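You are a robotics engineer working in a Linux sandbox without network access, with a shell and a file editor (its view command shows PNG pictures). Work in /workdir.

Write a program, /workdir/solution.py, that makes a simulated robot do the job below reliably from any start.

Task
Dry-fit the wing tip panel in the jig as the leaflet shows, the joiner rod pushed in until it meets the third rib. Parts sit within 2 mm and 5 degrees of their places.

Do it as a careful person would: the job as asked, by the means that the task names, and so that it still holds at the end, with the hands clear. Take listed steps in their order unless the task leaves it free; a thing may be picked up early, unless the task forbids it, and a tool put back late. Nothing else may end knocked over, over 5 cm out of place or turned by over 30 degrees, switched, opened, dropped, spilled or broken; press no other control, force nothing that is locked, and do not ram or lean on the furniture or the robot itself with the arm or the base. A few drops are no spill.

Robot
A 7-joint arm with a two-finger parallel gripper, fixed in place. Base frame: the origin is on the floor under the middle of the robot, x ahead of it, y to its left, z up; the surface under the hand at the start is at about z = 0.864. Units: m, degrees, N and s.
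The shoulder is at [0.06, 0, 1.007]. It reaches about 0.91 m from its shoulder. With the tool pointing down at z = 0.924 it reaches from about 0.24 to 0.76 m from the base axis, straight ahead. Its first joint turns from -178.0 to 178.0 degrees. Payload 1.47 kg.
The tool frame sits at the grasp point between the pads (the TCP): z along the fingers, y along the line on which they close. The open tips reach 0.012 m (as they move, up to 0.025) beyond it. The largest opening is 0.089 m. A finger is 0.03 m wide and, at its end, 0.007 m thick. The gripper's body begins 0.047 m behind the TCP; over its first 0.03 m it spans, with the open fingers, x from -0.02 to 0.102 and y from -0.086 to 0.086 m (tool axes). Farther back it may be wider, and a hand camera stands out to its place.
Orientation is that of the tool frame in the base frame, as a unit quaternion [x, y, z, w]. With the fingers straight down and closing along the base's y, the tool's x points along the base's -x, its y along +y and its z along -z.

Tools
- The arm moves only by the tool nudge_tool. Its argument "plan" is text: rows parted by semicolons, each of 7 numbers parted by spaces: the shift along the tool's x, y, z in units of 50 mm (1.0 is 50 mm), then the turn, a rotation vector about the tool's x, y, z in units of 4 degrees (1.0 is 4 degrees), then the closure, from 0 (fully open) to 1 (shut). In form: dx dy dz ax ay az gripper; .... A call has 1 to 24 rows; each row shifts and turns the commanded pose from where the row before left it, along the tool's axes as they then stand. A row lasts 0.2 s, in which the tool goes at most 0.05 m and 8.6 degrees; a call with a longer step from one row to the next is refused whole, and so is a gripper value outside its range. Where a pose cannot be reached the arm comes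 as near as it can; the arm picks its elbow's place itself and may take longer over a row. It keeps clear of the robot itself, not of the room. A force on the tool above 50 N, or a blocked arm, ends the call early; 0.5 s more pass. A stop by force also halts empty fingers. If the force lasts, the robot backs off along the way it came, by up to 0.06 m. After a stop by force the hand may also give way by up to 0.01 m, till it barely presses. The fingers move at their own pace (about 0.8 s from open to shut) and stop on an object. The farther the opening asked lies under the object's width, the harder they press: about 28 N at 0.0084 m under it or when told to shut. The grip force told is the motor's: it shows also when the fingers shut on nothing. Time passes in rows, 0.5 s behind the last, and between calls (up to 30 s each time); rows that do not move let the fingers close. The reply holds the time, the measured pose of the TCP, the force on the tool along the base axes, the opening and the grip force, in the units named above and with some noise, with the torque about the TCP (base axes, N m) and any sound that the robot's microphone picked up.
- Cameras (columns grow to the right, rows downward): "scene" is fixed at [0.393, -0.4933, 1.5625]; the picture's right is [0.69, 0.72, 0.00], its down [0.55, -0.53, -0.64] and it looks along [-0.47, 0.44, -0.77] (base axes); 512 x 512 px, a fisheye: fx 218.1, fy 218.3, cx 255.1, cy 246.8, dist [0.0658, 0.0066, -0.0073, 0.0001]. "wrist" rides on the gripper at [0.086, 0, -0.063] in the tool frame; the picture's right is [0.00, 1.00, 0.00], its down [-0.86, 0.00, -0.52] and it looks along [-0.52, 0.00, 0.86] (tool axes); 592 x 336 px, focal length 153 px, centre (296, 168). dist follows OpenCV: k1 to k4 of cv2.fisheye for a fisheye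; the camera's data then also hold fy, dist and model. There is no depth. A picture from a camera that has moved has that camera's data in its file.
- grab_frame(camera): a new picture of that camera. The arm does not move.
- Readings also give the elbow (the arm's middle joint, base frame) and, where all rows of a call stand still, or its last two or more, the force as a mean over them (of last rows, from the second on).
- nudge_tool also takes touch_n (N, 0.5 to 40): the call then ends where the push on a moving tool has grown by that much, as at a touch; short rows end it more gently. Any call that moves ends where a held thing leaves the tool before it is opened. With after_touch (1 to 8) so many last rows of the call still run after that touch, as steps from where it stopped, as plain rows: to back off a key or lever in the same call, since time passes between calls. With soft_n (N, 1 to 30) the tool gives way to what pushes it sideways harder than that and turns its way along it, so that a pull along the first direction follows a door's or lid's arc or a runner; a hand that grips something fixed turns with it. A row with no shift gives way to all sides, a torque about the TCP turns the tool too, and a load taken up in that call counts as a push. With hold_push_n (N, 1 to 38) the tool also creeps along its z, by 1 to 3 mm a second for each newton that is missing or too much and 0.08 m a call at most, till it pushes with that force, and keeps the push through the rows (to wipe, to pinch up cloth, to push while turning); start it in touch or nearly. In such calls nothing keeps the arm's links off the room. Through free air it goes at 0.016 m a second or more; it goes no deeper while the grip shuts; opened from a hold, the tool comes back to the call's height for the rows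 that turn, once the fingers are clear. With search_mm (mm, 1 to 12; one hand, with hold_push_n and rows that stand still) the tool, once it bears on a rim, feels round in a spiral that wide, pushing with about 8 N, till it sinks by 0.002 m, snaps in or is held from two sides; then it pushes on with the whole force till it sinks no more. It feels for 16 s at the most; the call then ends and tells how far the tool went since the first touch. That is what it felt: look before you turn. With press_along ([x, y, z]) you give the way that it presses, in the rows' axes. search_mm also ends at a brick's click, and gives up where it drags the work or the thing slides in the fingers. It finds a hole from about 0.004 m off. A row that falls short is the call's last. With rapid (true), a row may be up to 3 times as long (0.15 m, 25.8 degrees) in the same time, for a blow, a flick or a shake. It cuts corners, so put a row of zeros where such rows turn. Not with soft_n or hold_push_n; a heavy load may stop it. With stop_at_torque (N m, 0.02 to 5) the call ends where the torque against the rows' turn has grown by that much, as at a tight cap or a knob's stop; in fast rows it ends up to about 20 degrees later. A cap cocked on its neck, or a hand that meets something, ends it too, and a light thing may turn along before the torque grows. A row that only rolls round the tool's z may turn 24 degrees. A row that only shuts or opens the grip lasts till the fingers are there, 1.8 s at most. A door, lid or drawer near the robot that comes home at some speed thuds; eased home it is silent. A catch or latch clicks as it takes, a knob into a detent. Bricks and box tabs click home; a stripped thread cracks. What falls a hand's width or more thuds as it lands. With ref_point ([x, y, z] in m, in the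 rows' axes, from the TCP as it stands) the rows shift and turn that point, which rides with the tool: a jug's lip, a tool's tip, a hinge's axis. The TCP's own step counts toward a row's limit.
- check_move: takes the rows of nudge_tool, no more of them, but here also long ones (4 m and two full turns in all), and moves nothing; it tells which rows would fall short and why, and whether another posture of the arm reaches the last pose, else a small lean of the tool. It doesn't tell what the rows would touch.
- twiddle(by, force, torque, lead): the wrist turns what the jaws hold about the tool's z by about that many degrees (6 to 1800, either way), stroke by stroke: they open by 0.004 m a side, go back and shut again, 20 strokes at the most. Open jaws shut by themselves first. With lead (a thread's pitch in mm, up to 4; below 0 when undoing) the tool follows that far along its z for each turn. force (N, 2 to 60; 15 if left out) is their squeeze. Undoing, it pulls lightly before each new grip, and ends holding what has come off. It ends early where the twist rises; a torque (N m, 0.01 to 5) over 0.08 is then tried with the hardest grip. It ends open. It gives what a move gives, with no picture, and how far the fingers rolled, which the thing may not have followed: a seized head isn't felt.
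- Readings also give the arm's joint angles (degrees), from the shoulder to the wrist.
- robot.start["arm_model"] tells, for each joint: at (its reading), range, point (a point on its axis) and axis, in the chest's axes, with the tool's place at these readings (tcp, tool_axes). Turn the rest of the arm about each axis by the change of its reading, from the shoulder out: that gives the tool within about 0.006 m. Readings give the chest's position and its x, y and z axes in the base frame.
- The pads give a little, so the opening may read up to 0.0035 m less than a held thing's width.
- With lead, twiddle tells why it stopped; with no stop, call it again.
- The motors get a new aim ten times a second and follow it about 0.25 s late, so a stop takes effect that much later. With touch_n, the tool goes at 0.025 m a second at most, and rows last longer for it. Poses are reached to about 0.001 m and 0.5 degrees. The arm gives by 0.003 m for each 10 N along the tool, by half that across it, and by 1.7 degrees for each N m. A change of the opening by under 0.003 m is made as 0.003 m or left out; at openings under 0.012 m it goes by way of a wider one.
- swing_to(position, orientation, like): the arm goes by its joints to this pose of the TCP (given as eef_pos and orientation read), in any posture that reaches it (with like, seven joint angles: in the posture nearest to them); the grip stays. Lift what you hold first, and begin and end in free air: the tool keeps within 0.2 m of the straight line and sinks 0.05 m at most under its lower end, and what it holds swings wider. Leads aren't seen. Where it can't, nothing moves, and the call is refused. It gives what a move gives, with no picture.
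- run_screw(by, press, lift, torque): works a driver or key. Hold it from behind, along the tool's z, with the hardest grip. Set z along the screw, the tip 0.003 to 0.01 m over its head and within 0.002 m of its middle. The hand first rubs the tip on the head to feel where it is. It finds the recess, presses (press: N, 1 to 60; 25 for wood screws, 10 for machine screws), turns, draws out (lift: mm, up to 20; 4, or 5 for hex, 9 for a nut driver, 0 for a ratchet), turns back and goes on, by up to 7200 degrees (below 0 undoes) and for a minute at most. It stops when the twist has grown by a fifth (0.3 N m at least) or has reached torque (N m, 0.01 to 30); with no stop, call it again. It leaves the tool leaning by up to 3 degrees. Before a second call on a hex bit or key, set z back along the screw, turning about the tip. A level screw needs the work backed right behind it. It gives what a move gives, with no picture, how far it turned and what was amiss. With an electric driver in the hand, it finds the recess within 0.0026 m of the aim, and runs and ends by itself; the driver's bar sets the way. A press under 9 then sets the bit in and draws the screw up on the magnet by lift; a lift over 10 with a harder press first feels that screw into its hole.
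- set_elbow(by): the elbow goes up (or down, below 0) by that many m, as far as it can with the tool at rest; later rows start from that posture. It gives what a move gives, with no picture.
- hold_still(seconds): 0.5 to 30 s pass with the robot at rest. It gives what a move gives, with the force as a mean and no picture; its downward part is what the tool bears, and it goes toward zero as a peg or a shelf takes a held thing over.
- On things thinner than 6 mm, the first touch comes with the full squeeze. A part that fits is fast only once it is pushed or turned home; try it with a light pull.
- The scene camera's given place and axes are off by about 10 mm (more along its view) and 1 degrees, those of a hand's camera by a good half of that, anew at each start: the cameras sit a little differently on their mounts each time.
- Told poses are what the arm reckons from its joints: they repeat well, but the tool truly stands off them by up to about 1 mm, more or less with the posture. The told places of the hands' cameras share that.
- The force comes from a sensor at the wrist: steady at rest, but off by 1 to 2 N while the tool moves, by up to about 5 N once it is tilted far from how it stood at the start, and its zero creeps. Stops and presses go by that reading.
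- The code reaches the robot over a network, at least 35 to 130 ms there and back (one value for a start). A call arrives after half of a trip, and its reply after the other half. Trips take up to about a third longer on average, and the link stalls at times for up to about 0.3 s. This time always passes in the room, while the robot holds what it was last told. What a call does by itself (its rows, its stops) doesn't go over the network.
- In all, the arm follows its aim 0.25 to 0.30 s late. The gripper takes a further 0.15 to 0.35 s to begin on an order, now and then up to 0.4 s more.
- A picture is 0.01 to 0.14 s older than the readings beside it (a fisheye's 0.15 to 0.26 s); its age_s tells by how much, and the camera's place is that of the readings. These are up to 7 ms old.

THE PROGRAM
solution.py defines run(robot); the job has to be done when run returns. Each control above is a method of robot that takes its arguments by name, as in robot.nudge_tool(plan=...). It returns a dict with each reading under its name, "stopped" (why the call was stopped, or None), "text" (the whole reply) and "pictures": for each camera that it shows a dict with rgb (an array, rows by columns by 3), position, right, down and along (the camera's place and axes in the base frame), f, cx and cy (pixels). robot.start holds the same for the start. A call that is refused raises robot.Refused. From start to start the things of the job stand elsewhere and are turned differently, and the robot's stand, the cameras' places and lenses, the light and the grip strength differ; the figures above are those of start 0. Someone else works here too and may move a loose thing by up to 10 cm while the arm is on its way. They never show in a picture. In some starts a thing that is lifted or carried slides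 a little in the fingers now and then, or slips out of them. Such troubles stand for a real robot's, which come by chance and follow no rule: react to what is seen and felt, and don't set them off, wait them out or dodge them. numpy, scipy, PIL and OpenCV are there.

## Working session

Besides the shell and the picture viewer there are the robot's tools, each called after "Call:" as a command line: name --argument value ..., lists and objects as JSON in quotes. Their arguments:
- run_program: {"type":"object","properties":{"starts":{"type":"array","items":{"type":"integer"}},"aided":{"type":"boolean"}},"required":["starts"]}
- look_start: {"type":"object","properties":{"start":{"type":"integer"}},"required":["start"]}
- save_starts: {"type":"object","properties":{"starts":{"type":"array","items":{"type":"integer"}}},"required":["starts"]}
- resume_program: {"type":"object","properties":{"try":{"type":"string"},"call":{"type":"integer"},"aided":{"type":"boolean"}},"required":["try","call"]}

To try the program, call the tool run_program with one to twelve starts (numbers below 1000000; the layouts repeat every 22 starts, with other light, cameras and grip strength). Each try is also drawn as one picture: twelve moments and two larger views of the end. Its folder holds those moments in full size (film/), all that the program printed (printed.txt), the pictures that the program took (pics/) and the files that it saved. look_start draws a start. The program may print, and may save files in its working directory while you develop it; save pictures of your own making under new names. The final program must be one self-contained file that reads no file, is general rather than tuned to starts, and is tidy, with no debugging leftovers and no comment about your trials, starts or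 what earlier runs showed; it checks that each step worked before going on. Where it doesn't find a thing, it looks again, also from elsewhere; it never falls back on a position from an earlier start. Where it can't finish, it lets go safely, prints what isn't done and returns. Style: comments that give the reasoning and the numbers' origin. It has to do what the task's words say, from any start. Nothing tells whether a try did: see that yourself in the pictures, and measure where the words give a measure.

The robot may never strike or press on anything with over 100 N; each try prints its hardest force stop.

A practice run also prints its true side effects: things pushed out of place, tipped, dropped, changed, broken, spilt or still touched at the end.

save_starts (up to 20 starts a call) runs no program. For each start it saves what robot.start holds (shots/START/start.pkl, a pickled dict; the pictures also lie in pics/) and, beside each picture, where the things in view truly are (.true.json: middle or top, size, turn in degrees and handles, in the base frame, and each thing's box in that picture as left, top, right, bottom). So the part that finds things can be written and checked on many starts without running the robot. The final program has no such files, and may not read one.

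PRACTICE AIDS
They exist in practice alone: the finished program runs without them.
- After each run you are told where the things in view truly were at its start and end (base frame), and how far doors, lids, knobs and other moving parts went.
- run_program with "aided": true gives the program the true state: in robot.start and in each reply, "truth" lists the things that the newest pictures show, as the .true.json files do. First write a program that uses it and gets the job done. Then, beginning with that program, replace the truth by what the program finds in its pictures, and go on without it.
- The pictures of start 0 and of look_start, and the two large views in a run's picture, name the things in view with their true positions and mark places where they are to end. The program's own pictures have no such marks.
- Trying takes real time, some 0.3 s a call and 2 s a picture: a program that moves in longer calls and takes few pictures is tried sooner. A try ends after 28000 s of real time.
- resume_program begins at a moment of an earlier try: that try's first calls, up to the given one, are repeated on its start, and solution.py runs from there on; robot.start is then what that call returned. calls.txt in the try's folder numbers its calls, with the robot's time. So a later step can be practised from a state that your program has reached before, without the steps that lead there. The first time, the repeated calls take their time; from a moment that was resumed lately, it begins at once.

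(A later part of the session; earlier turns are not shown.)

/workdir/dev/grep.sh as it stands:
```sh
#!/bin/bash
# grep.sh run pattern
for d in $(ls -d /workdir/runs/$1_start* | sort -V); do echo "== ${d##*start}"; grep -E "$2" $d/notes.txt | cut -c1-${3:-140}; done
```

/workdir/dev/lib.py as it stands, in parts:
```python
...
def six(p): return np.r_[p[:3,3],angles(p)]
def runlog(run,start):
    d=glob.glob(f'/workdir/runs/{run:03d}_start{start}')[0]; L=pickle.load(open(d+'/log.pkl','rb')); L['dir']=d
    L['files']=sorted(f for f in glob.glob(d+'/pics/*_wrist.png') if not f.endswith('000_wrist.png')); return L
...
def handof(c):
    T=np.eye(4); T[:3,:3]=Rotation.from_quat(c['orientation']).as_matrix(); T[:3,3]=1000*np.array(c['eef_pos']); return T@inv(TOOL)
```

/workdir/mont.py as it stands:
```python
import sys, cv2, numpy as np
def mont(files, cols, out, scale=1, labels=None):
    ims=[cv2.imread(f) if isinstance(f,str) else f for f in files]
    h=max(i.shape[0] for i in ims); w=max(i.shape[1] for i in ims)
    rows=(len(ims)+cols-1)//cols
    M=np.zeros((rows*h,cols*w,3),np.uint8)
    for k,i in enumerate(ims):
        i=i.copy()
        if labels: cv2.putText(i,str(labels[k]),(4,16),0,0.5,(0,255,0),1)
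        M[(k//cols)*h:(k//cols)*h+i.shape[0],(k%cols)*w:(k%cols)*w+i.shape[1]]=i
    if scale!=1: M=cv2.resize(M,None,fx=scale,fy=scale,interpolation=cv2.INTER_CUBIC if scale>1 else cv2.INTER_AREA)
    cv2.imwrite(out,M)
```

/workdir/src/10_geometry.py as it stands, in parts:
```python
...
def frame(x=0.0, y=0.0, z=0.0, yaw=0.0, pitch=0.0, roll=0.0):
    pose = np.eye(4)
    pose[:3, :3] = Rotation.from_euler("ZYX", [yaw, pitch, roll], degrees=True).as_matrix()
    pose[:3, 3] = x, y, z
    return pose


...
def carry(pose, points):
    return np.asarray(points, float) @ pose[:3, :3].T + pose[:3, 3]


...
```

```bash
cd /workdir; python3 dev/slips.py 25; dev/grep.sh 025 "inspect|combed|KEEP|GAVE" | awk '{printf "%s", $0; if ($1=="combed"||$1=="KEEP"||$1=="GAVE"||$1=="==") printf "\n"}' | tr -s ' ' | cut -c1-150 | head -110
```

```text
0 last ['KEEP rib6 t 296.9'] gave up 6 pecks 0 <run_path>.Trouble: the tip block does not go into its place
10 last ['KEEP spar t 68.6'] gave up 0 pecks 0 <run_path>.Trouble: the arm did not get through (stopped in row 4: the held thing left the
   call 16 t 44.5 slotted main spar moved in hand [ 0.58 -0.14 -2.8 ] total [ 0.58 -0.14 -2.8 ] tilt 2 w 0.0027 hz 909 None
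   call 42 t 80.2 notched trailing edge moved in hand [ -0.77   0.12 -25.6 ] total [ -0.77   0.12 -25.6 ] tilt 0 w 0.0 hz 906 stopped in row 4: the held thing left the tool; the commanded pose is 
13 last ['KEEP rod t 531.6'] gave up 0 pecks 22 
14 last ['KEEP rod t 593.4'] gave up 2 pecks 43 
== 0
KEEP survey t 28.1
 inspect [ 0.33 -0.07 -0.41 0.01 0.03 0.15] 0.95 0.5 combed [ 0.35 -0.15 -0.54 0.01 0.1 0.1 ] 0.95 0.8
KEEP spar t 67.2
 inspect [ 0.19 0.08 -0.16 1.85 -0. -0.09] 0.91 0.59 combed [ 0.2 0.08 -0.16 1.85 -0. -0.09] 0.91 0.59
KEEP edge t 96.6
KEEP sort t 108.3
 inspect [ 0.56 0.75 0.52 -0.21 0.49 0.24] 0.94 0.99 combed [-0.27 0.52 -1.43 -2.69 0.25 1.36] 0.92 4.96
KEEP rib1 t 138.7
 inspect [ 0.56 0.53 -0.29 -0.07 0.43 0.26] 0.92 1.0 combed [ 0.28 0.31 -0.98 -1.1 0.31 0.74] 0.94 2.43
KEEP rib2 t 166.8
 inspect [0.64 0.73 0.38 0.03 0.05 0.17] 0.97 0.87 combed [-0.01 -0.8 -0.75 -2.13 0.26 1.23] 0.95 3.55
KEEP rib3 t 196.8
 inspect [ 0.54 0.42 0.35 -0.25 -0.36 0.03] 0.97 0.69 combed [-0.6 -0.78 -1.5 -0.63 -0.02 0.19] 0.95 2.32
KEEP rib4 t 223.3
 inspect [ 0.29 0.54 0.02 -0.34 -0. 0.02] 0.94 0.7 combed [-0.04 -0.66 -0.51 0.15 -0.12 -0.11] 0.95 0.73
KEEP rib5 t 253.0
 inspect [ 0.31 0.93 -0.6 0.05 0.22 0.42] 0.97 0.94 combed [-0.16 0.87 -1.63 -1.97 0.29 1.33] 0.96 4.21
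KEEP rib6 t 296.9
 inspect [-0.24 0.46 -1.56 -0.39 -1.29 0.31] 1.0 2.25 combed [-0.81 0.5 -1.71 -0.2 -0.34 0.03] 1.0 2.0
 GAVE UP
 inspect [-1.5 -0.92 -1.28 -0.95 -0.11 0.31] 0.97 2.43 combed [-1.59 -0.84 -1.27 -1.12 0.06 0.41] 0.95 2.61
 GAVE UP
 inspect [-1.6 -0.94 -1.69 -1.23 -0.11 0.48] 0.96 3.17 combed [-1.6 -0.85 -1.56 -1.41 -0.08 0.58] 0.97 3.25
 GAVE UP
 inspect [-1.64 -0.24 -1.6 -1.31 -0.09 0.58] 0.95 3.17 combed [-1.29 0.68 -1.14 -1.86 -0.34 0.8 ] 0.95 3.42
 GAVE UP
 inspect [-1.98 -0.06 -0.87 -0.53 -0.34 0.18] 0.89 2.24 combed [-1.85 0.15 -0.46 -0.1 -0.22 -0.08] 0.9 2.01
 GAVE UP
 inspect [-1.97 -0.91 -0.75 -0.85 -0.41 0.47] 0.93 2.58 combed [ 1.9 2.57 9.91 6.31 1.07 -2.51] 0.8 17.56
 GAVE UP
== 10
KEEP survey t 27.8
 inspect [ 0.41 0.19 -0.33 -0. 0.02 0.03] 0.91 0.42 combed [ 0.48 0.29 -0.27 0.06 0.03 0.01] 0.91 0.49
KEEP spar t 68.6
== 13
KEEP survey t 28.6
 inspect [-0.23 -0.16 -0.4 0.01 0.02 -0.14] 0.94 0.51 combed [-0.24 -0.16 -0.42 0.01 0.02 -0.13] 0.94 0.51
KEEP spar t 63.5
 inspect [ 0.16 0.29 -0.14 1.31 -0. -0.04] 0.98 0.44 combed [ 0.16 0.29 -0.14 1.31 -0. -0.04] 0.98 0.44
KEEP edge t 92.1
KEEP sort t 122.3
 inspect [-0.11 1.24 0.41 -0.54 0. 0.01] 0.95 1.5 combed [-0.03 1.8 0.57 -0.82 0.17 0.09] 0.97 2.19
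KEEP rib1 t 147.8
 inspect [-0.12 0.89 0.15 -0.33 -0.08 -0.17] 0.95 1.05 combed [ 0. 1.21 0.42 -0.36 0.07 -0.18] 0.94 1.39
KEEP rib2 t 177.8
 inspect [-0.35 -0.06 -0.28 -0.17 -0.61 -0.15] 0.96 0.74 combed [-0.93 -0.33 -0.85 -0.72 0.12 0.06] 0.98 1.79
KEEP rib3 t 212.1
 inspect [-0.13 -0.15 -0.33 -0.21 0.1 -0.34] 0.95 0.61 combed [ 0.29 0.04 0.15 0.55 -0.4 -0.69] 0.95 1.18
KEEP rib4 t 238.4
 inspect [-0.05 1.17 0.1 -0.48 -0.43 -0.22] 0.97 1.4 combed [ 0.08 1.6 0.38 -0.57 -0.27 -0.23] 0.98 1.87
KEEP rib5 t 272.4
 inspect [ 0.14 0.63 -0.43 -0.45 -0.08 -0.05] 0.99 1.01 combed [ 0.12 0.61 -0.48 -0.48 -0.11 -0.03] 0.99 1.11
KEEP rib6 t 299.6
 inspect [ 0.6 0.08 -0.7 -0.24 -0.4 0.29] 1.0 1.05 combed [ 0.42 -0.33 -0.98 -1.84 -0.15 1.2 ] 0.99 3.18
KEEP block t 377.4
 inspect [ 0.4 -1.26 -1.24 -0. -0.03 0.18] 0.96 1.69 combed [ 1.25 -4.06 3.4 0. -0.02 -0.25] 0.54 4.66
KEEP nose t 406.1
 inspect [-0.49 -0.12 -0.2 -0.03 -0.08 0.11] 0.73 0.51 combed [ 0.21 0.77 0.88 -0.02 -0.23 0.21] 0.78 1.43
KEEP cap t 436.8
 inspect [-0.73 -0.16 -1.34 0. 0.67 0.16] 0.59 2.1 combed [ 0.4 -1.89 -1.74 0.01 2.76 0.36] 0.68 4.87
KEEP rod t 531.6
== 14
KEEP survey t 28.3
 inspect [-0.51 -0.05 -0.35 0.02 -0.01 0.07] 0.89 0.51 combed [-0.51 -0.06 -0.37 0.02 -0.03 0.08] 0.89 0.52
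KEEP spar t 63.4
 inspect [-0.44 0.19 -0.12 1.47 -0.02 -0.09] 0.97 0.51 combed [-0.44 0.18 -0.12 1.46 -0.02 -0.09] 0.97 0.5
KEEP edge t 97.0
KEEP sort t 109.8
 inspect [ 0.3 0.84 0.88 -0.04 0.25 -0.13] 0.91 0.95 combed [ 0.34 0.93 0.96 -0.01 0.28 -0.15] 0.91 0.97
KEEP rib1 t 134.2
 inspect [ 0.19 0.19 0.09 -0.17 0.42 -0.36] 0.89 0.7 combed [-0.84 -0.93 -1.7 -5.13 0.77 2.03] 0.86 8.44
KEEP rib2 t 164.5
 inspect [ 0.12 0.66 0.11 0. -0.37 -0.36] 0.93 0.67 combed [-0.77 0.25 -1.33 -0.45 -0.14 -0.16] 0.96 1.93
KEEP rib3 t 195.2
 inspect [ 0.06 1.05 -0.08 0.07 -0.49 -0.39] 0.93 1.06 combed [-1.01 0.11 -1.36 -2.68 0.61 0.91] 0.91 4.87
KEEP rib4 t 225.0
 inspect [-0.16 -0.01 -0.3 0.19 -0.81 -0.45] 0.94 0.92 combed [-0.16 0.68 -0.21 1.08 -0.65 -0.99] 0.93 1.65
KEEP rib5 t 258.5
 GAVE UP
 GAVE UP
 inspect [ 0.38 0.7 -0.39 0.56 -0.15 0.01] 0.91 1.13 combed [ 0.76 1.17 0.48 1.48 0.09 -0.51] 0.93 2.42
KEEP rib6 t 319.0
 inspect [-0.14 0.25 -1.27 0.34 -1.04 0.68] 0.97 1.9 combed [-0.83 -0.49 -2.83 -2.33 -1.11 1.89] 0.97 5.81
KEEP block t 398.2
 inspect [ 0.18 -1.21 -1.52 -0. 0.09 0.06] 0.94 1.73 combed [ 1.73 -4.43 3.5 0. 0.17 0.11] 0.77 4.7
KEEP nose t 425.0
 inspect [ 0.02 0.88 0.58 -0.01 -0.09 0.11] 0.81 1.14 combed [-1.35 0.16 -0.33 -0.02 -0.13 0.13] 0.81 1.38
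KEEP cap t 454.4
 inspect [-0.36 0.06 -1.02 0. 0.75 0.29] 0.48 1.87 combed [ 1.62 -1.85 5.59 -0. -0.65 -0.29] 0.53 6.32
KEEP rod t 593.4
```

```bash
cd /workdir; cat > dev/track.py <<'E'
# track.py run start name [t0]: prints the true pose of things with that name, in the jig's frame, when it changes
exec(open('/workdir/dev/lib.py').read())
L=runlog(int(sys.argv[1]),int(sys.argv[2])); J=L['jig']; J0=frame(*J[:2,3],880.3,-45); last=None; t0=float(sys.argv[4]) if sys.argv[4:] else 0
for c in L['calls']:
    T=[t for t in c['truth'] if any(n in t['name'] for n in sys.argv[3].split(','))]
    t=[(t['name'][:6],tuple(carry(inv(J0),1000*np.array(t['centre'])).round(1).tolist()),t['yaw']+45,t['tilt']) for t in T]
    if t!=last and t and c['t']>t0: print(c['t'],six(inv(J)@handof(c)).round(1),c['grip_width'],*t)
    last=t
E
python3 dev/track.py 25 13 bored,carbon 440 | cut -c1-200 | head -40; grep -A34 "KEEP cap" runs/025_start13/notes.txt | cut -c1-120
```

```text
458.5 [-234.5 -167.7   -2.6  171.1   -0.1   -0.1] 0.0099 ('bored ', (-74.5, -10.4, 12.7), 0.0, 0) ('bored ', (-124.7, -9.7, 12.7), 0.0, 0) ('carbon', (-295.9, -156.8, 3.7), -9.0, 13)
459.9 [-233.8 -167.9   22.5  171.1   -0.1   -0.1] 0.0099 ('bored ', (-74.5, -10.4, 12.7), 0.0, 0) ('bored ', (-124.7, -9.7, 12.7), 0.0, 0) ('carbon', (-295.2, -157.5, 28.7), -9.0, 13)
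460.9 [-234.4 -167.9   58.1  171.1   -0.1   -0.1] 0.0099 ('bored ', (-74.5, -10.4, 12.7), 0.0, 0) ('bored ', (-124.7, -9.7, 12.7), 0.0, 0) ('carbon', (-295.9, -156.8, 63.7), -9.0, 13)
465.9 [-265.1  -10.4   57.    -0.1    1.1    6.8] 0.0099 ('bored ', (-74.5, -10.4, 12.7), 0.0, 0) ('bored ', (-124.7, -9.7, 12.7), 0.0, 0) ('carbon', (-203.2, -10.4, 62.7), 180.0, 6)
468.3 [-265.3  -10.2   11.8    0.     0.2    5. ] 0.0099 ('bored ', (-74.5, -10.4, 12.7), 0.0, 0) ('bored ', (-124.7, -9.7, 12.7), 0.0, 0) ('carbon', (-203.2, -9.0, 17.7), 180.0, 8)
469.6 [-255.6  -10.9    8.1   -0.    -0.8    4.9] 0.0099 ('bored ', (-74.5, -10.4, 12.7), 0.0, 0) ('bored ', (-124.7, -9.7, 12.7), 0.0, 0) ('carbon', (-193.3, -10.4, 15.7), 180.0, 8)
470.8 [-251.4  -11.4    7.4   -0.    -0.8    4.9] 0.0099 ('bored ', (-74.5, -10.4, 12.7), 0.0, 0) ('bored ', (-124.0, -10.4, 14.7), -1.0, 5) ('carbon', (-189.1, -10.4, 14.7), 180.0, 8)
471.6 [-255.9  -12.3    8.9    0.1   -1.     4.9] 0.0099 ('bored ', (-74.5, -10.4, 12.7), 0.0, 0) ('bored ', (-124.0, -9.0, 12.7), -1.0, 5) ('carbon', (-194.0, -11.2, 15.7), 180.0, 8)
472.8 [-252.   -11.8    8.5   -0.    -0.7    4.8] 0.0099 ('bored ', (-74.5, -10.4, 12.7), 0.0, 0) ('bored ', (-123.3, -9.7, 13.7), -1.0, 6) ('carbon', (-189.8, -11.2, 15.7), 180.0, 8)
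473.6 [-255.3  -12.4    8.9    0.5   -0.5    4.9] 0.0099 ('bored ', (-74.5, -10.4, 12.7), 0.0, 0) ('bored ', (-123.3, -9.7, 12.7), -1.0, 6) ('carbon', (-193.3, -11.9, 15.7), 180.0, 8)
474.7 [-251.8  -12.9    8.5    0.5   -0.3    5. ] 0.0099 ('bored ', (-74.5, -10.4, 12.7), 0.0, 0) ('bored ', (-123.3, -9.7, 13.7), -1.0, 6) ('carbon', (-190.5, -11.9, 14.7), 180.0, 8)
475.5 [-254.8  -11.4    8.2    0.5   -1.     4.9] 0.0099 ('bored ', (-74.5, -10.4, 12.7), 0.0, 0) ('bored ', (-123.3, -9.7, 12.7), -1.0, 6) ('carbon', (-193.3, -10.4, 15.7), 180.0, 8)
476.7 [-251.6  -11.6    7.8    0.5   -1.     4.9] 0.0099 ('bored ', (-74.5, -10.4, 12.7), 0.0, 0) ('bored ', (-123.3, -9.7, 13.7), -1.0, 6) ('carbon', (-189.8, -11.2, 14.7), 180.0, 8)
477.5 [-255.3  -11.9    8.5   -0.    -1.     4.9] 0.0099 ('bored ', (-74.5, -10.4, 12.7), 0.0, 0) ('bored ', (-124.0, -10.4, 12.7), -1.0, 4) ('carbon', (-193.3, -11.9, 15.7), 180.0, 8)
478.8 [-251.9  -11.9    8.7   -0.    -1.     4.9] 0.0099 ('bored ', (-74.5, -10.4, 12.7), 0.0, 0) ('bored ', (-123.3, -9.7, 12.7), -1.0, 6) ('carbon', (-189.8, -11.2, 15.7), 180.0, 8)
479.6 [-254.8  -11.4    8.7    0.4   -0.5    4.9] 0.0099 ('bored ', (-74.5, -10.4, 12.7), 0.0, 0) ('bored ', (-123.3, -9.7, 12.7), -1.0, 6) ('carbon', (-193.3, -10.4, 15.7), 180.0, 8)
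480.7 [-251.8  -12.1    8.5    0.4   -0.4    4.9] 0.0099 ('bored ', (-74.5, -10.4, 12.7), 0.0, 0) ('bored ', (-124.0, -10.4, 13.7), -1.0, 6) ('carbon', (-189.8, -11.2, 15.7), 180.0, 8)
481.5 [-255.   -12.5    8.1   -0.    -1.2    5. ] 0.0099 ('bored ', (-74.5, -10.4, 12.7), 0.0, 0) ('bored ', (-124.0, -10.4, 12.7), -1.0, 5) ('carbon', (-193.3, -11.9, 15.7), 180.0, 8)
482.8 [-251.8  -11.6    8.2   -0.    -1.1    4.9] 0.0099 ('bored ', (-74.5, -10.4, 12.7), 0.0, 0) ('bored ', (-124.0, -10.4, 13.7), -1.0, 6) ('carbon', (-189.8, -11.2, 15.7), 180.0, 8)
483.5 [-254.8  -12.1    8.    -0.1   -0.4    5. ] 0.0099 ('bored ', (-74.5, -10.4, 12.7), 0.0, 0) ('bored ', (-124.0, -10.4, 12.7), -1.0, 4) ('carbon', (-193.3, -11.9, 14.7), 180.0, 8)
484.7 [-252.   -11.7    9.2   -0.1   -0.3    5. ] 0.0099 ('bored ', (-74.5, -10.4, 12.7), 0.0, 0) ('bored ', (-123.3, -9.7, 13.7), -1.0, 6) ('carbon', (-190.5, -11.9, 15.7), 180.0, 8)
485.5 [-255.2  -13.1    7.5    0.9   -0.8    4.9] 0.0099 ('bored ', (-74.5, -10.4, 12.7), 0.0, 0) ('bored ', (-124.0, -9.0, 12.7), -1.0, 6) ('carbon', (-193.3, -11.9, 14.7), 181.0, 8)
486.7 [-251.8  -12.7    8.1    0.9   -0.8    5. ] 0.0099 ('bored ', (-74.5, -10.4, 12.7), 0.0, 0) ('bored ', (-124.0, -10.4, 13.7), -1.0, 6) ('carbon', (-189.8, -11.2, 15.7), 181.0, 8)
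487.5 [-254.1  -11.4    7.1   -0.4   -1.     4.9] 0.0099 ('bored ', (-74.5, -10.4, 12.7), 0.0, 0) ('bored ', (-124.0, -10.4, 12.7), 0.0, 4) ('carbon', (-192.6, -11.2, 14.7), 179.0, 8)
488.7 [-251.9  -11.9    7.8   -0.4   -1.     5. ] 0.0099 ('bored ', (-74.5, -10.4, 12.7), 0.0, 0) ('bored ', (-124.0, -10.4, 13.7), -1.0, 6) ('carbon', (-190.5, -11.9, 15.7), 179.0, 8)
489.5 [-255.5  -11.3    8.6    0.6   -0.1    5. ] 0.0099 ('bored ', (-74.5, -10.4, 12.7), 0.0, 0) ('bored ', (-124.0, -10.4, 12.7), -1.0, 6) ('carbon', (-193.3, -10.4, 14.7), 180.0, 8)
490.7 [-245.2  -12.     8.5    0.6    0.1    5. ] 0.0099 ('bored ', (-74.5, -10.4, 12.7), 0.0, 0) ('bored ', (-124.0, -10.4, 14.7), 0.0, 3) ('carbon', (-183.4, -10.4, 14.7), 180.0, 8)
493.1 [-205.8  -11.     7.8    0.6   -0.1    5. ] 0.0099 ('bored ', (-74.5, -10.4, 12.7), 0.0, 0) ('bored ', (-124.7, -9.7, 13.7), 0.0, 2) ('carbon', (-143.8, -10.4, 13.7), 180.0, 8)
493.9 [-205.7  -12.1    7.7    0.1   -0.7    5. ] 0.0099 ('bored ', (-74.5, -10.4, 12.7), 0.0, 0) ('bored ', (-124.0, -10.4, 14.7), 0.0, 2) ('carbon', (-143.8, -11.9, 14.7), 180.0, 8)
495.0 [-201.8  -11.2    7.3    0.1   -0.7    5. ] 0.0099 ('bored ', (-73.8, -9.7, 13.7), -1.0, 6) ('bored ', (-124.0, -10.4, 14.7), 0.0, 1) ('carbon', (-139.6, -10.4, 14.7), 180.0, 8)
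495.8 [-204.5  -12.1    8.1    0.1   -1.1    5.1] 0.0099 ('bored ', (-74.5, -10.4, 12.7), 0.0, 1) ('bored ', (-124.7, -11.2, 15.7), 0.0, 3) ('carbon', (-142.4, -11.9, 15.7), 180.0, 8)
496.9 [-201.9  -12.2    8.9    0.1   -1.     5. ] 0.0099 ('bored ', (-73.8, -11.2, 13.7), -1.0, 6) ('bored ', (-123.3, -11.2, 16.7), 0.0, 4) ('carbon', (-139.6, -11.9, 16.7), 180.0, 8)
497.7 [-205.3  -11.9    9.     0.    -0.     5. ] 0.0099 ('bored ', (-74.5, -10.4, 12.7), -1.0, 3) ('bored ', (-124.7, -11.2, 14.7), 0.0, 3) ('carbon', (-143.8, -11.9, 14.7), 180.0, 8)
498.9 [-202.   -12.4    9.2    0.    -0.     5. ] 0.0099 ('bored ', (-74.5, -10.4, 13.7), -1.0, 6) ('bored ', (-124.0, -10.4, 15.7), 0.0, 2) ('carbon', (-139.6, -11.9, 15.7), 180.0, 8)
499.8 [-204.9  -12.2    7.     0.8   -1.6    5. ] 0.0099 ('bored ', (-74.5, -10.4, 12.7), -1.0, 4) ('bored ', (-124.7, -9.7, 14.7), 0.0, 3) ('carbon', (-143.1, -11.2, 14.7), 181.0, 8)
500.9 [-201.7  -12.3    6.2    0.8   -1.6    5. ] 0.0099 ('bored ', (-73.8, -9.7, 13.7), -1.0, 6) ('bored ', (-124.0, -10.4, 14.7), 0.0, 1) ('carbon', (-139.6, -11.9, 14.7), 181.0, 8)
501.7 [-205.3  -10.6    9.3   -1.    -0.5    5.1] 0.0099 ('bored ', (-74.5, -10.4, 12.7), 0.0, 2) ('bored ', (-124.7, -11.2, 15.7), 0.0, 3) ('carbon', (-143.1, -11.2, 15.7), 179.0, 8)
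502.8 [-202.1  -10.8    9.    -1.    -0.5    5.1] 0.0099 ('bored ', (-73.8, -11.2, 13.7), -1.0, 6) ('bored ', (-124.0, -10.4, 15.7), 0.0, 3) ('carbon', (-139.6, -11.9, 15.7), 179.0, 8)
503.6 [-205.4  -13.5    9.2    1.4   -0.1    5.1] 0.0099 ('bored ', (-74.5, -10.4, 12.7), -1.0, 1) ('bored ', (-124.7, -11.2, 15.7), 0.0, 4) ('carbon', (-143.8, -11.9, 15.7), 181.0, 8)
504.8 [-201.5  -13.     8.9    1.3   -0.     5.1] 0.0099 ('bored ', (-73.8, -9.7, 13.7), -1.0, 6) ('bored ', (-124.0, -10.4, 14.7), 0.0, 2) ('carbon', (-139.6, -11.9, 14.7), 181.0, 8)
KEEP cap t 436.8
joiner rod stand [-0.17 -0.02 -0.23  0.17  0.15 -0.18] 0.81
   part [ 0.64  0.06 -0.08 -0.05 -0.01 -0.  ] 0.93
   grip 9.9 [-0.1  0.3  0. ] [ 0.61 -0.43 -0.16 -0.05 -0.05 -0.1 ] on part [-63.   0.  -5.   0.   0.   0.]
   roll 5.0
   in hand [-1.57 -0.16 -0.79  0.02  0.71 -0.23] 0.84 9.9 jig [ 0.15 -1.48 -0.19 -0.04  0.   -0.03]
    peck 0.0 0.0 True [ 0.78  0.28 -0.84 -0.05 -0.02 -0.15] [-0.28  0.42 -0.2 ]
    peck -0.4 0.3 True [ 0.19 -0.05  0.12 -0.2   0.04 -0.15] [-1.27  0.28 -0.2 ]
    peck 0.1 -0.7 True [ 0.38 -0.02 -0.81 -0.02  0.47  0.38] [-1.2   0.35 -0.2 ]
    peck 0.5 0.7 True [ 0.54  1.23 -0.06 -0.12 -0.19  0.35] [-1.2   0.49 -0.2 ]
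    peck -1.0 -0.2 True [ 0.27 -0.18  0.79 -0.11 -0.17 -0.16] [-1.42  0.28 -0.2 ]
    peck 0.9 -0.6 True [ 0.46  0.48 -0.73 -0.13  0.43  0.27] [-0.92  0.63 -0.1 ]
    peck -0.3 1.2 True [ 0.38  0.04  0.52 -0.07 -0.28 -0.17] [-1.27  0.28 -0.5 ]
    peck -0.6 -1.2 True [ 0.24 -0.24 -0.17 -0.02  0.5  -0.24] [-1.27  0.42 -0.3 ]
    peck 1.3 0.5 True [ 0.4   0.9  -0.15  0.05 -0.01  0.72] [-0.99  0.56 -0.3 ]
    peck -1.4 0.6 True [ 0.29 -1.07 -0.01  0.04 -0.22 -0.52] [-0.71  0.56 -0.3 ]
    peck 0.7 -1.4 False [ 7.07  1.09 -1.69  0.06  0.87  0.5 ] [-0.21  0.35 -0.3 ]
    peck 0.0 0.0 True [ 0.36  0.88 -1.25  0.01  0.12  0.  ] [-0.64  0.49 -0.1 ]
    peck -0.4 0.3 True [ 0.29 -0.2   1.14  0.04 -0.24 -0.01] [-1.2   0.49 -0.4 ]
    peck 0.1 -0.7 True [ 0.21 -0.59 -0.72  0.    0.75 -0.12] [-0.71  0.42 -0.1 ]
    peck 0.5 0.7 True [ 0.37  1.25 -0.36 -0.   -0.78  0.69] [-1.27  0.42 -0.2 ]
    peck -1.0 -0.2 True [ 0.08 -1.21  0.01  0.08  0.32 -1.12] [-0.71  0.42 -0.6 ]
    peck 0.9 -0.6 True [ 0.72  1.46 -1.    0.1   0.74  1.11] [-0.78  0.63 -0.4 ]
    peck -0.3 1.2 True [ 0.31 -0.54  2.68 -0.   -1.61 -0.22] [-0.85  0.7  -0.3 ]
    peck -0.6 -1.2 True [ 0.09 -0.63 -0.87  0.19  1.22 -0.72] [-0.99  0.84 -0.2 ]
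    peck 1.3 0.5 True [ 0.59  1.43  0.15  0.12 -0.51  1.42] [-0.92  0.49  0.  ]
    peck -1.4 0.6 True [ 0.28 -0.3   0.56  0.12 -0.66 -1.16] [-0.92  0.35  0.1 ]
    peck 0.7 -1.4 False [ 6.83  1.14 -1.61 -0.19  1.74  0.94] [-0.36  0.49 -0.1 ]
    fed [-53.76   1.56  -2.21   0.94   1.74  -0.18]
    pushed [-154.93    4.48   -5.82    0.24    0.06   -0.15]
   inspect [-0.73 -0.16 -1.34  0.    0.67  0.16] 0.59 2.1
    combed [ 0.4  -1.89 -1.74  0.01  2.76  0.36] 0.68 4.87
KEEP rod t 531.6
```

```bash
cd /workdir; cat > /tmp/a.py <<'E'
exec(open('/workdir/dev/lib.py').read())
for run,n in ((24,7),(24,11),(24,12),(25,13),(25,14)):
    L=runlog(run,n); J=L['jig']; D=[];P=[]
    cen=lambda c,name:[1000*np.array(t['centre']) for t in c['truth'] if name in t['name']]
    for c in L['calls']:
        h=handof(c); q=inv(J)@h
        if abs(c['grip_width']-.0099)<.0004 and c['grasp_force']>8 and cen(c,'carbon'):
            if abs(q[1,3]+11)<4 and q[2,3]<15 and q[0,3]<-200: D.append(carry(inv(h),cen(c,'carbon')[0]))
            elif abs(q[1,3]+11)>20: P.append(carry(inv(h),cen(c,'carbon')[0]))
    e=L['calls'][-1]; ribs=carry(inv(J),cen(e,'outer rib'))
    print(n,'Jz',J[2,3].round(1),'at pick',np.mean(P,0),'at jig',np.mean(D,0),len(D),'final',carry(inv(J),cen(e,'carbon')[0]),'ribs',ribs.mean(0))
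E
python3 /tmp/a.py; dev/grep.sh 024 "peck|roll" 110; grep -A2 "roll" runs/024_start{7,11,12}/notes.txt | grep "in hand"
```

```text
7 Jz 879.5 at pick [62.46  0.02  8.09] at jig [61.9  -0.5   8.36] 5 final [-91.1  -10.51  12.5 ] ribs [ 50.14 -10.51  13.5 ]
11 Jz 880.4 at pick [63.07 -1.17  6.82] at jig [64.52  0.68  6.47] 5 final [-89.56  -9.46  11.6 ] ribs [51.69 -9.32 12.6 ]
12 Jz 880.2 at pick [63.46  0.1   6.06] at jig [62.49 -0.03  6.07] 13 final [-91.27 -10.91  11.8 ] ribs [ 49.98 -10.23  12.8 ]
13 Jz 880.3 at pick [61.49 -0.09  5.98] at jig [62.    0.13  6.24] 45 final [-90.04 -12.24  12.7 ] ribs [ 50.84 -10.05  12.7 ]
14 Jz 880.5 at pick [63.23  0.2   6.4 ] at jig [63.09  0.22  6.36] 81 final [-90.19 -11.85  13.5 ] ribs [50.7 -9.7 12.5]
== 0
== 4
== 7
   roll 3.0
    peck 0.0 0.0 False [ 6.81 -0.45 -2.16  0.   -0.06 -0.17] [-0.28  0.28 -0.1 ]
    peck 0.0 0.0 False [ 6.18 -0.7  -1.48  0.07  0.09 -0.06] [ 0.14  0.42 -0.2 ]
== 9
== 10
== 11
   roll 0.0
    peck 0.0 0.0 False [ 6.57  0.22 -0.56  0.02  0.05  0.15] [-0.   -0.14  0.4 ]
    peck 0.0 0.0 False [ 6.49  0.66 -0.16  0.02  0.05  0.15] [-0.07 -0.21  0.2 ]
== 12
   roll 7.0
    peck 0.0 0.0 True [ 0.3   0.49  0.93 -0.11 -0.01  0.12] [-0.92 -0.07  0.2 ]
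    peck -0.4 0.3 True [ 0.85  0.37 -0.34 -0.17 -0.16  0.11] [-0.28  0.28  0.1 ]
    peck 0.1 -0.7 False [ 6.38  0.01 -1.37 -0.03  0.39  0.15] [-0.21 -0.07 -0.1 ]
    peck 0.0 0.0 True [ 0.55 -0.16  0.76 -0.07 -0.12  0.12] [-0.78  0.07 -0.2 ]
    peck -0.4 0.3 True [ 0.32  0.07  0.75 -0.29 -0.43 -0.42] [-0.42 -0.28 -0.2 ]
    peck 0.1 -0.7 False [ 7.08  0.14 -1.09 -0.05  0.76  0.02] [-0.5   0.21 -0.2 ]
== 13
runs/024_start7/notes.txt-   in hand [-2.36  0.08 -0.66 -0.    0.33  0.13] 0.97 9.9
runs/024_start11/notes.txt-   in hand [-1.48  0.18 -0.22 -0.02  0.05 -0.14] 0.94 9.9
runs/024_start12/notes.txt-   in hand [-1.57  0.08 -0.65  0.05  0.63 -0.23] 0.94 10.0
```

```bash
cd /workdir; ls; wc -l src/*; cat go.sh build.sh; cat exp/e5.py; cat src/90_debug.py
```

```text
__pycache__
build.sh
dev
exp
go.sh
mont.py
old
pics
rect.py
runs
shots
solution.py
src
start0
v
  117 src/10_geometry.py
   88 src/20_kit.py
  281 src/30_vision.py
  142 src/40_arm.py
  208 src/50_job.py
  228 src/60_fit.py
   44 src/90_debug.py
 1108 total
#!/bin/bash
# go.sh [run state]: build, for a fresh start or for a resume; prints the call number
cd /workdir
if [ -n "$1" ]; then echo "RESUME = ('$1', '$2')" > /tmp/r.py; t=$(grep "KEEP $2 " runs/$1/notes.txt | awk '{print $4}'); awk -v t=$t '$2==t {print; exit}' runs/$1/calls.txt; else echo "RESUME = None" > /tmp/r.py; fi
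./build.sh /tmp/r.py exp/${EXP:-e5}.py
#!/bin/bash
# build.sh main.py : program parts + debug hooks + an experiment
cd /workdir; cat src/[1-7]*.py src/90_debug.py "$@" > solution.py; python3 -m py_compile solution.py
def steps(job):
    def sort(): job.extra = [p.name for p in job.sort_ribs()]; print(job.extra)
    rib = lambda k: [p for p in PARTS if p.name == job.extra[k]][0]
    S = [('survey', job.survey), ('spar', lambda: job.install(MAIN_SPAR, frame(0, SPAR_Y), job.put_spar)),
         ('edge', lambda: job.install(EDGE, frame(0, 72.2), job.put_edge, [((x, 75, 3.7), [2.5 * ACROSS, 2.5 * ALONG]) for x in (-100, 100)])), ('sort', sort)]
    S += [(f'rib{k + 1}', lambda k=k, x=x: job.install(rib(k), frame(x, RIB_Y), job.put_rib)) for k, x in enumerate(STATIONS)]
    S += [('block', lambda: job.install(BLOCK, frame(137.3, RIB_Y), job.put_block, [((138, -33, 27), [2 * ALONG, 2 * ROUND, 2 * ACROSS])])),
          ('nose', lambda: job.install(NOSE, frame(-10.5, -74, 13.5), job.put_stick)), ('cap', lambda: job.install(CAP, frame(-10.5, -35, 21), job.put_stick)), ('rod', job.fit_rod)]
    return S
def run(robot):
    quiet()
    job = restore(robot, RESUME[0] + f'/state_{RESUME[1]}.pkl') if RESUME else Job(robot); arm = job.arm
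    try:
        S = steps(job); names = [n for n, f in S]
        for name, f in S[names.index(RESUME[1]) + 1 if RESUME else 0:]:
            f(); LOG['jig'] = job.jig; keep(job, name)
    except Exception as e: print(traceback.format_exc()); builtins.print(repr(e))
    dump()


# ---------------------------------------------------------------- debug
import pickle, os, time, traceback
np.set_printoptions(precision=2, suppress=True, linewidth=200)
LOG = dict(views=[], calls=[], notes=[])
def six(p): return np.r_[p[:3, 3], angles(p)]
_look = Arm.look
def look(self):
    got = {}; grab = self.robot.grab_frame
    class R:
        def grab_frame(s, **k): got.update(grab(**k)); return got
    robot, self.robot = self.robot, R()
    try: v = _look(self)
    finally: self.robot = robot
    c = self.camera
    LOG['views'].append(dict(hand=v.hand, opening=self.opening, mount=c.mount, focal=c.focal, centre=c.centre, told=c.told, call=len(LOG['calls']), truth=got.get('truth'), t=got.get('t')))
    v.number = len(LOG['views']) - 1
    return v
Arm.look = look
_note = Arm.note
def note(self, reply):
    _note(self, reply)
    LOG['calls'].append({k: reply.get(k) for k in ('t', 'eef_pos', 'orientation', 'contact_force', 'torque', 'grip_width', 'grasp_force', 'joint angles', 'stopped', 'text', 'truth')})
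Arm.note = note
def dump(): pickle.dump(LOG, open('log.pkl', 'wb'))
def keep(job, name):
    st = dict(jig=job.jig, bench=job.bench, white=job.white, stands=job.stands, waiting=[p.name for p in job.waiting],
              fitted=[([p.name for p in PARTS if p.shape is b.shape][0], b.pose) for b in job.fitted], mount=job.arm.camera.mount, told=job.arm.camera.told,
              focal=job.arm.camera.focal, centre=job.arm.camera.centre, aim=job.arm.aim, closure=job.arm.closure, extra=getattr(job, 'extra', None))
    pickle.dump(st, open(f'state_{name}.pkl', 'wb')); print('KEEP', name, 't', job.arm.reply['t'])
def restore(robot, path):
    st = pickle.load(open('/workdir/runs/' + path, 'rb')); job = Job.__new__(Job); arm = job.arm = Arm.__new__(Arm)
    arm.robot = robot; arm.closure = st['closure']; arm.note(robot.start); arm.aim = st['aim']
    c = arm.camera = Camera.__new__(Camera); c.mount, c.told, c.focal, c.centre = st['mount'], st['told'], st['focal'], st['centre']
    job.jig, job.bench, job.white, job.stands, job.extra = st['jig'], st['bench'], st['white'], st['stands'], st['extra']
    job.waiting = [p for p in PARTS if p.name in st['waiting']]
    job.fitted = [Body([p.shape for p in PARTS if p.name == n][0], pose) for n, pose in st['fitted']]
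    arm.square_up(); return job
import builtins
def quiet():
    out = open('notes.txt', 'w')
    def say(*a): builtins.print(*[round(float(x), 2) if isinstance(x, (float, np.floating)) else x for x in a], file=out, flush=True)
    globals()['print'] = say
```

```bash
cd /workdir; cat src/10_geometry.py src/20_kit.py
```

```text
"""Dry-fits a model wing's tip panel in its jig, in the order of the leaflet.

Lengths are in mm and angles in degrees; a pose is a 4 x 4 matrix with its z axis up.
"""
from collections import namedtuple

import cv2
import numpy as np
from numpy.linalg import inv, norm
from scipy.spatial.transform import Rotation


class Trouble(Exception):
    """A step did not work out; the text says what was seen or felt."""


# ---------------------------------------------------------------- poses

def frame(x=0.0, y=0.0, z=0.0, yaw=0.0, pitch=0.0, roll=0.0):
    pose = np.eye(4)
    pose[:3, :3] = Rotation.from_euler("ZYX", [yaw, pitch, roll], degrees=True).as_matrix()
    pose[:3, 3] = x, y, z
    return pose


def twist(six):
    """The pose for a shift and a rotation vector."""
    pose = np.eye(4)
    pose[:3, :3] = Rotation.from_rotvec(six[3:], degrees=True).as_matrix()
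    pose[:3, 3] = six[:3]
    return pose


def untwist(pose):
    return np.r_[pose[:3, 3], Rotation.from_matrix(pose[:3, :3]).as_rotvec(degrees=True)]


def carry(pose, points):
    return np.asarray(points, float) @ pose[:3, :3].T + pose[:3, 3]


def angles(pose):
    """Yaw, pitch and roll, as frame takes them."""
    return Rotation.from_matrix(pose[:3, :3]).as_euler("ZYX", degrees=True)


def level(pose, z=None):
    """The same place and heading without any tilt."""
    return frame(pose[0, 3], pose[1, 3], pose[2, 3] if z is None else z, angles(pose)[0])


def wrap(angle):
    return (angle + 180) % 360 - 180


# ---------------------------------------------------------------- solids

class Prism:
    """An outline drawn out along one axis. The outline is given in the two axes that follow
    that one (y z, z x or x y); the far cap may slope along the outline's second axis."""

    def __init__(self, outline, axis, low, high, slope=0.0):
        flat = np.array(outline, float)
        after = np.roll(flat, -1, axis=0)
        if np.sum(flat[:, 0] * after[:, 1] - flat[:, 1] * after[:, 0]) < 0:
            flat = flat[::-1]
        self.outline, self.low, self.high, self.slope = flat, low, high, slope
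        self.sides = np.roll(flat, -1, axis=0) - flat
        self.order = [(axis + 1) % 3, (axis + 2) % 3, axis]

        count = len(flat)
        near = np.c_[flat, np.full(count, low)]
        far = np.c_[flat, high + slope * flat[:, 1]]
        out = np.c_[self.sides[:, 1], -self.sides[:, 0], np.zeros(count)]
        out /= norm(out, axis=1, keepdims=True)
        under, over = np.tile([0, 0, -1.0], (count, 1)), np.tile([0, -slope, 1.0], (count, 1))
        # An edge is its two ends and the normals of the two faces that meet in it.
        edges = np.vstack([np.stack([near, np.roll(near, -1, axis=0), out, under], axis=1),
                           np.stack([far, np.roll(far, -1, axis=0), out, over], axis=1),
                           np.stack([near, far, out, np.roll(out, 1, axis=0)], axis=1)])
        self.edges = edges[..., np.argsort(self.order)]
        self.bounds = np.array([near.min(axis=0), far.max(axis=0)])

    def blocks(self, starts, ways):
        """Which of these rays pass through the solid."""
        starts, ways = starts[:, self.order], ways[:, self.order] + 1e-12
        spans = (self.bounds[:, None] - starts) / ways
        near = np.flatnonzero(np.maximum(spans.min(axis=0).max(axis=1), 0) < spans.max(axis=0).min(axis=1))
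        blocked = np.zeros(len(starts), bool)
        if len(near):
            start, way = starts[near, None], ways[near, None]
            gap = self.outline - start[..., :2]
            across = way[..., 0] * self.sides[:, 1] - way[..., 1] * self.sides[:, 0] + 1e-12
            run = (gap[..., 0] * self.sides[:, 1] - gap[..., 1] * self.sides[:, 0]) / across
            share = (gap[..., 0] * way[..., 1] - gap[..., 1] * way[..., 0]) / across
            wall = (share >= 0) & (share < 1)
            hit = start + run[..., None] * way
            between = (hit[..., 2] > self.low) & (hit[..., 2] < self.high + self.slope * hit[..., 1])
            blocked[near] = (wall & between & (run > 0)).any(axis=1)
            # A cap is met inside the outline if an odd number of walls lies beyond that point.
            for height, slope in ((self.low, 0.0), (self.high, self.slope)):
                cap = (height + slope * start[..., 1] - start[..., 2]) / (way[..., 2] - slope * way[..., 1])
                blocked[near] |= (cap[:, 0] > 0) & ((wall & (run > cap)).sum(axis=1) % 2 == 1)
        return blocked


def box(x0, x1, y0, y1, z0, z1):
    return Prism([(x0, y0), (x1, y0), (x1, y1), (x0, y1)], 2, z0, z1)


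def round_bar(length, diameter):
    turn = np.radians(np.arange(0, 360, 15))
    return Prism(diameter / 2 * np.c_[np.cos(turn), np.sin(turn)], 0, -length / 2, length / 2)


# A shape is a list of prisms; a body is a shape at a pose.
Body = namedtuple("Body", "shape pose")


# ---------------------------------------------------------------- the kit
# All sizes were measured in close pictures of the parts. The jig's frame has its origin in the
# middle of the plan, x from root to tip and y from the leading to the trailing edge.

BENCH_Z = 864.0                  # the task's figure; the fingertips feel for the true height
BOARD = 16.3                     # the plan lies this far over the bench
CLEAR = 75.0                     # at this height over the bench a held part passes over the finished panel
STATIONS = (-125, -75, -25, 25, 75, 125)
SPAR_Y = -35.0
RIB_Y = -10.0                    # a rib's middle; its slot is 25 ahead of that
BORE = (-11.2, 12.6)             # y and z of the holes for the rod


def clamp_jaw(x, side):
    section = [(1.8, 0), (11, 0), (11, 8.8), (3.3, 8.8), (1.8, 6.8)]
    return Prism([(SPAR_Y + side * y, z) for y, z in section], 0, x - 8, x + 8)


JIG = [box(-165, 165, -95, 95, -0.01, 0),
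       box(-159.3, -148.1, -42.8, -27.2, 0, 25.7), box(-159.3, -148.1, -80.8, -67.2, 0, 17.7),
       box(-159.3, -148.1, 63.1, 79, 0, 4.5),
       box(148.1, 159.3, 29.1, 79, 0, 4.5), box(148.1, 159.3, -64.9, -23, 0, 9.7)]
for _x in (-100, 0, 100):
    JIG += [clamp_jaw(_x, 1), clamp_jaw(_x, -1),
            box(_x - 8, _x + 8, 52.1, 58.6, 0, 3.4), box(_x - 15, _x + 15, 85.6, 94.8, 0, 4.4)]


def notched(depth_from, depth_to):
    """The six notches along one side of a 295 mm stick, as (x, depth) corners."""
    corners = [(-147.5, depth_from)]
    for x in STATIONS:
        corners += [(x - 1.8, depth_from), (x - 1.8, depth_to), (x + 1.8, depth_to), (x + 1.8, depth_from)]
    return corners + [(147.5, depth_from)]


# Flat parts have their origin in the middle of the underside, round ones on the axis.
SPAR = [Prism([(z, x) for x, z in notched(18, 9)] + [(0, 147.5), (0, -147.5)], 1, -1.5, 1.5)]
TRAILING_EDGE = [Prism(notched(-13, -6.3) + [(147.5, 13), (-147.5, 13)], 2, 0, 4.5, slope=-7 / 26)]
TOP_SPAR = [box(-136.5, 136.5, -3, 3, 0, 6)]
DOWEL = [round_bar(273, 6)]
ROD = [round_bar(130, 10)]

_CHIN = [(-45, 0), (-57, 0.6), (-66, 1.5), (-72.5, 4.6), (-75, 8.9), (-72.5, 12.6), (-67.4, 17)]
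_CHEEK = [(-60.6, 20.5), (-55, 22.7), (-47, 24.8), (-38, 26.2), (-28.3, 26.9)]
_BACK = [(-21.7, 27), (-10, 26.4), (0, 25.2), (15, 22.6), (30, 19), (45, 14.8), (60, 10.2)]
RIB = [Prism(_CHIN + [(-67.4, 10.5), (-60.6, 10.5)] + _CHEEK + [(-28.3, 21), (-21.7, 21)] + _BACK
             + [(75, 5), (75, 0), (-23.3, 0), (-23.3, 9), (-26.7, 9), (-26.7, 0)], 0, -1.5, 1.5)]
# The tip block has the ribs' outline and origin, without the notches and the end of the tail.
TIP_BLOCK = [Prism(_CHIN + _CHEEK + _BACK + [(68, 7.8), (68, 0), (-23.1, 0), (-23.1, 18.5), (-26.9, 18.5), (-26.9, 0)],
                   0, -10, 10)]

# The three grey-blue stands, each with its origin on the bench.
RIB_HOLDER = [box(-90, 90, -65.2, 59.4, 0, 7.7), box(-90, 90, -51.5, -42, 7.7, 15.7), box(-90, 90, 29, 41, 7.7, 15.7)]
STICK_REST = [box(-80, 80, -54, 50, 0, 3), box(-80, -70, -54, 50, 3, 17.6), box(70, 80, -54, 50, 3, 17.6)]
_FORK = [(-17.3, 3), (17.3, 3), (17.3, 18), (5.5, 18), (5.5, 14.6), (-5.5, 14.6), (-5.5, 18), (-17.3, 18)]
ROD_REST = [box(-45.3, 45.3, -17.3, 17.3, 0, 3), Prism(_FORK, 0, -45.3, -35.3), Prism(_FORK, 0, 35.3, 45.3)]

# A stand: its shape, the room that it takes with its parts, the size and height of the patch of colour
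# that it makes from above, and how it may be turned against that patch. The tip block lies on the
# bare bench and is its own patch.
Stand = namedtuple("Stand", "name shape extent patch height yaws")
STICKS = Stand("stick rest", STICK_REST, (300, 115), (160, 90), 10, (0, 180))
RIBS = Stand("rib holder", RIB_HOLDER, (185, 155), (175, 120), 10, (0, 180))
JOINER = Stand("joiner rest", ROD_REST, (135, 40), (90, 35), 8, (0,))
BARE = Stand("tip block", [], (25, 155), (140, 20), 20, (90, 270))
STANDS = [STICKS, RIBS, JOINER, BARE]

# A part: where it lies on its stand, the hand's pose on it, its width between the fingers, and how much
# wider they open for it.
Part = namedtuple("Part", "name shape stand stored grip width play", defaults=[11])
# Sticks are taken 50 mm from the jig's middle, where neither clamps nor ribs are in the way.
MAIN_SPAR = Part("main spar", SPAR, STICKS, frame(0, 0, 10.8), frame(-50, 0, 9.5, 180), 3)
EDGE = Part("trailing edge", TRAILING_EDGE, STICKS, frame(0, 33.9, 17.6), frame(50, 0, -1.2, 180), 26)
NOSE = Part("leading edge dowel", DOWEL, STICKS, frame(0, -46.9, 19.3), frame(roll=12) @ frame(-39.5, 0, -5, 180), 6)
CAP = Part("top spar", TOP_SPAR, STICKS, frame(0, -23.9, 16.2), frame(-39.5, 0, -1, 180), 6)
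# Ribs are taken just behind the slot, with the hand leaning 10 degrees to reach the root stations.
HELD_RIBS = [Part(f"rib {slot + 1} of the holder", RIB, RIBS, frame(28 * slot - 70, 0, 8.2),
                  frame(0, 0, 6, 90, -10), 3) for slot in range(6)]
# The block ends up against the last rib, so the fingers may take its crown only.
BLOCK = Part("tip block", TIP_BLOCK, BARE, frame(), frame(0, -22, 20.5, 90), 20, 16)
# The rod is taken behind the fork of its rest, which lets it pass both bores in one grip.
JOINER_ROD = Part("joiner rod", ROD, JOINER, frame(0, 0, 19.6), frame(-63, 0, -5), 10)
PARTS = [MAIN_SPAR, EDGE, *HELD_RIBS, BLOCK, NOSE, CAP, JOINER_ROD]

# Ways to move a part in search of its seat: along the jig, across it and round the upright.
ALONG, ACROSS, ROUND = np.eye(6)[[0, 1, 5]]
```

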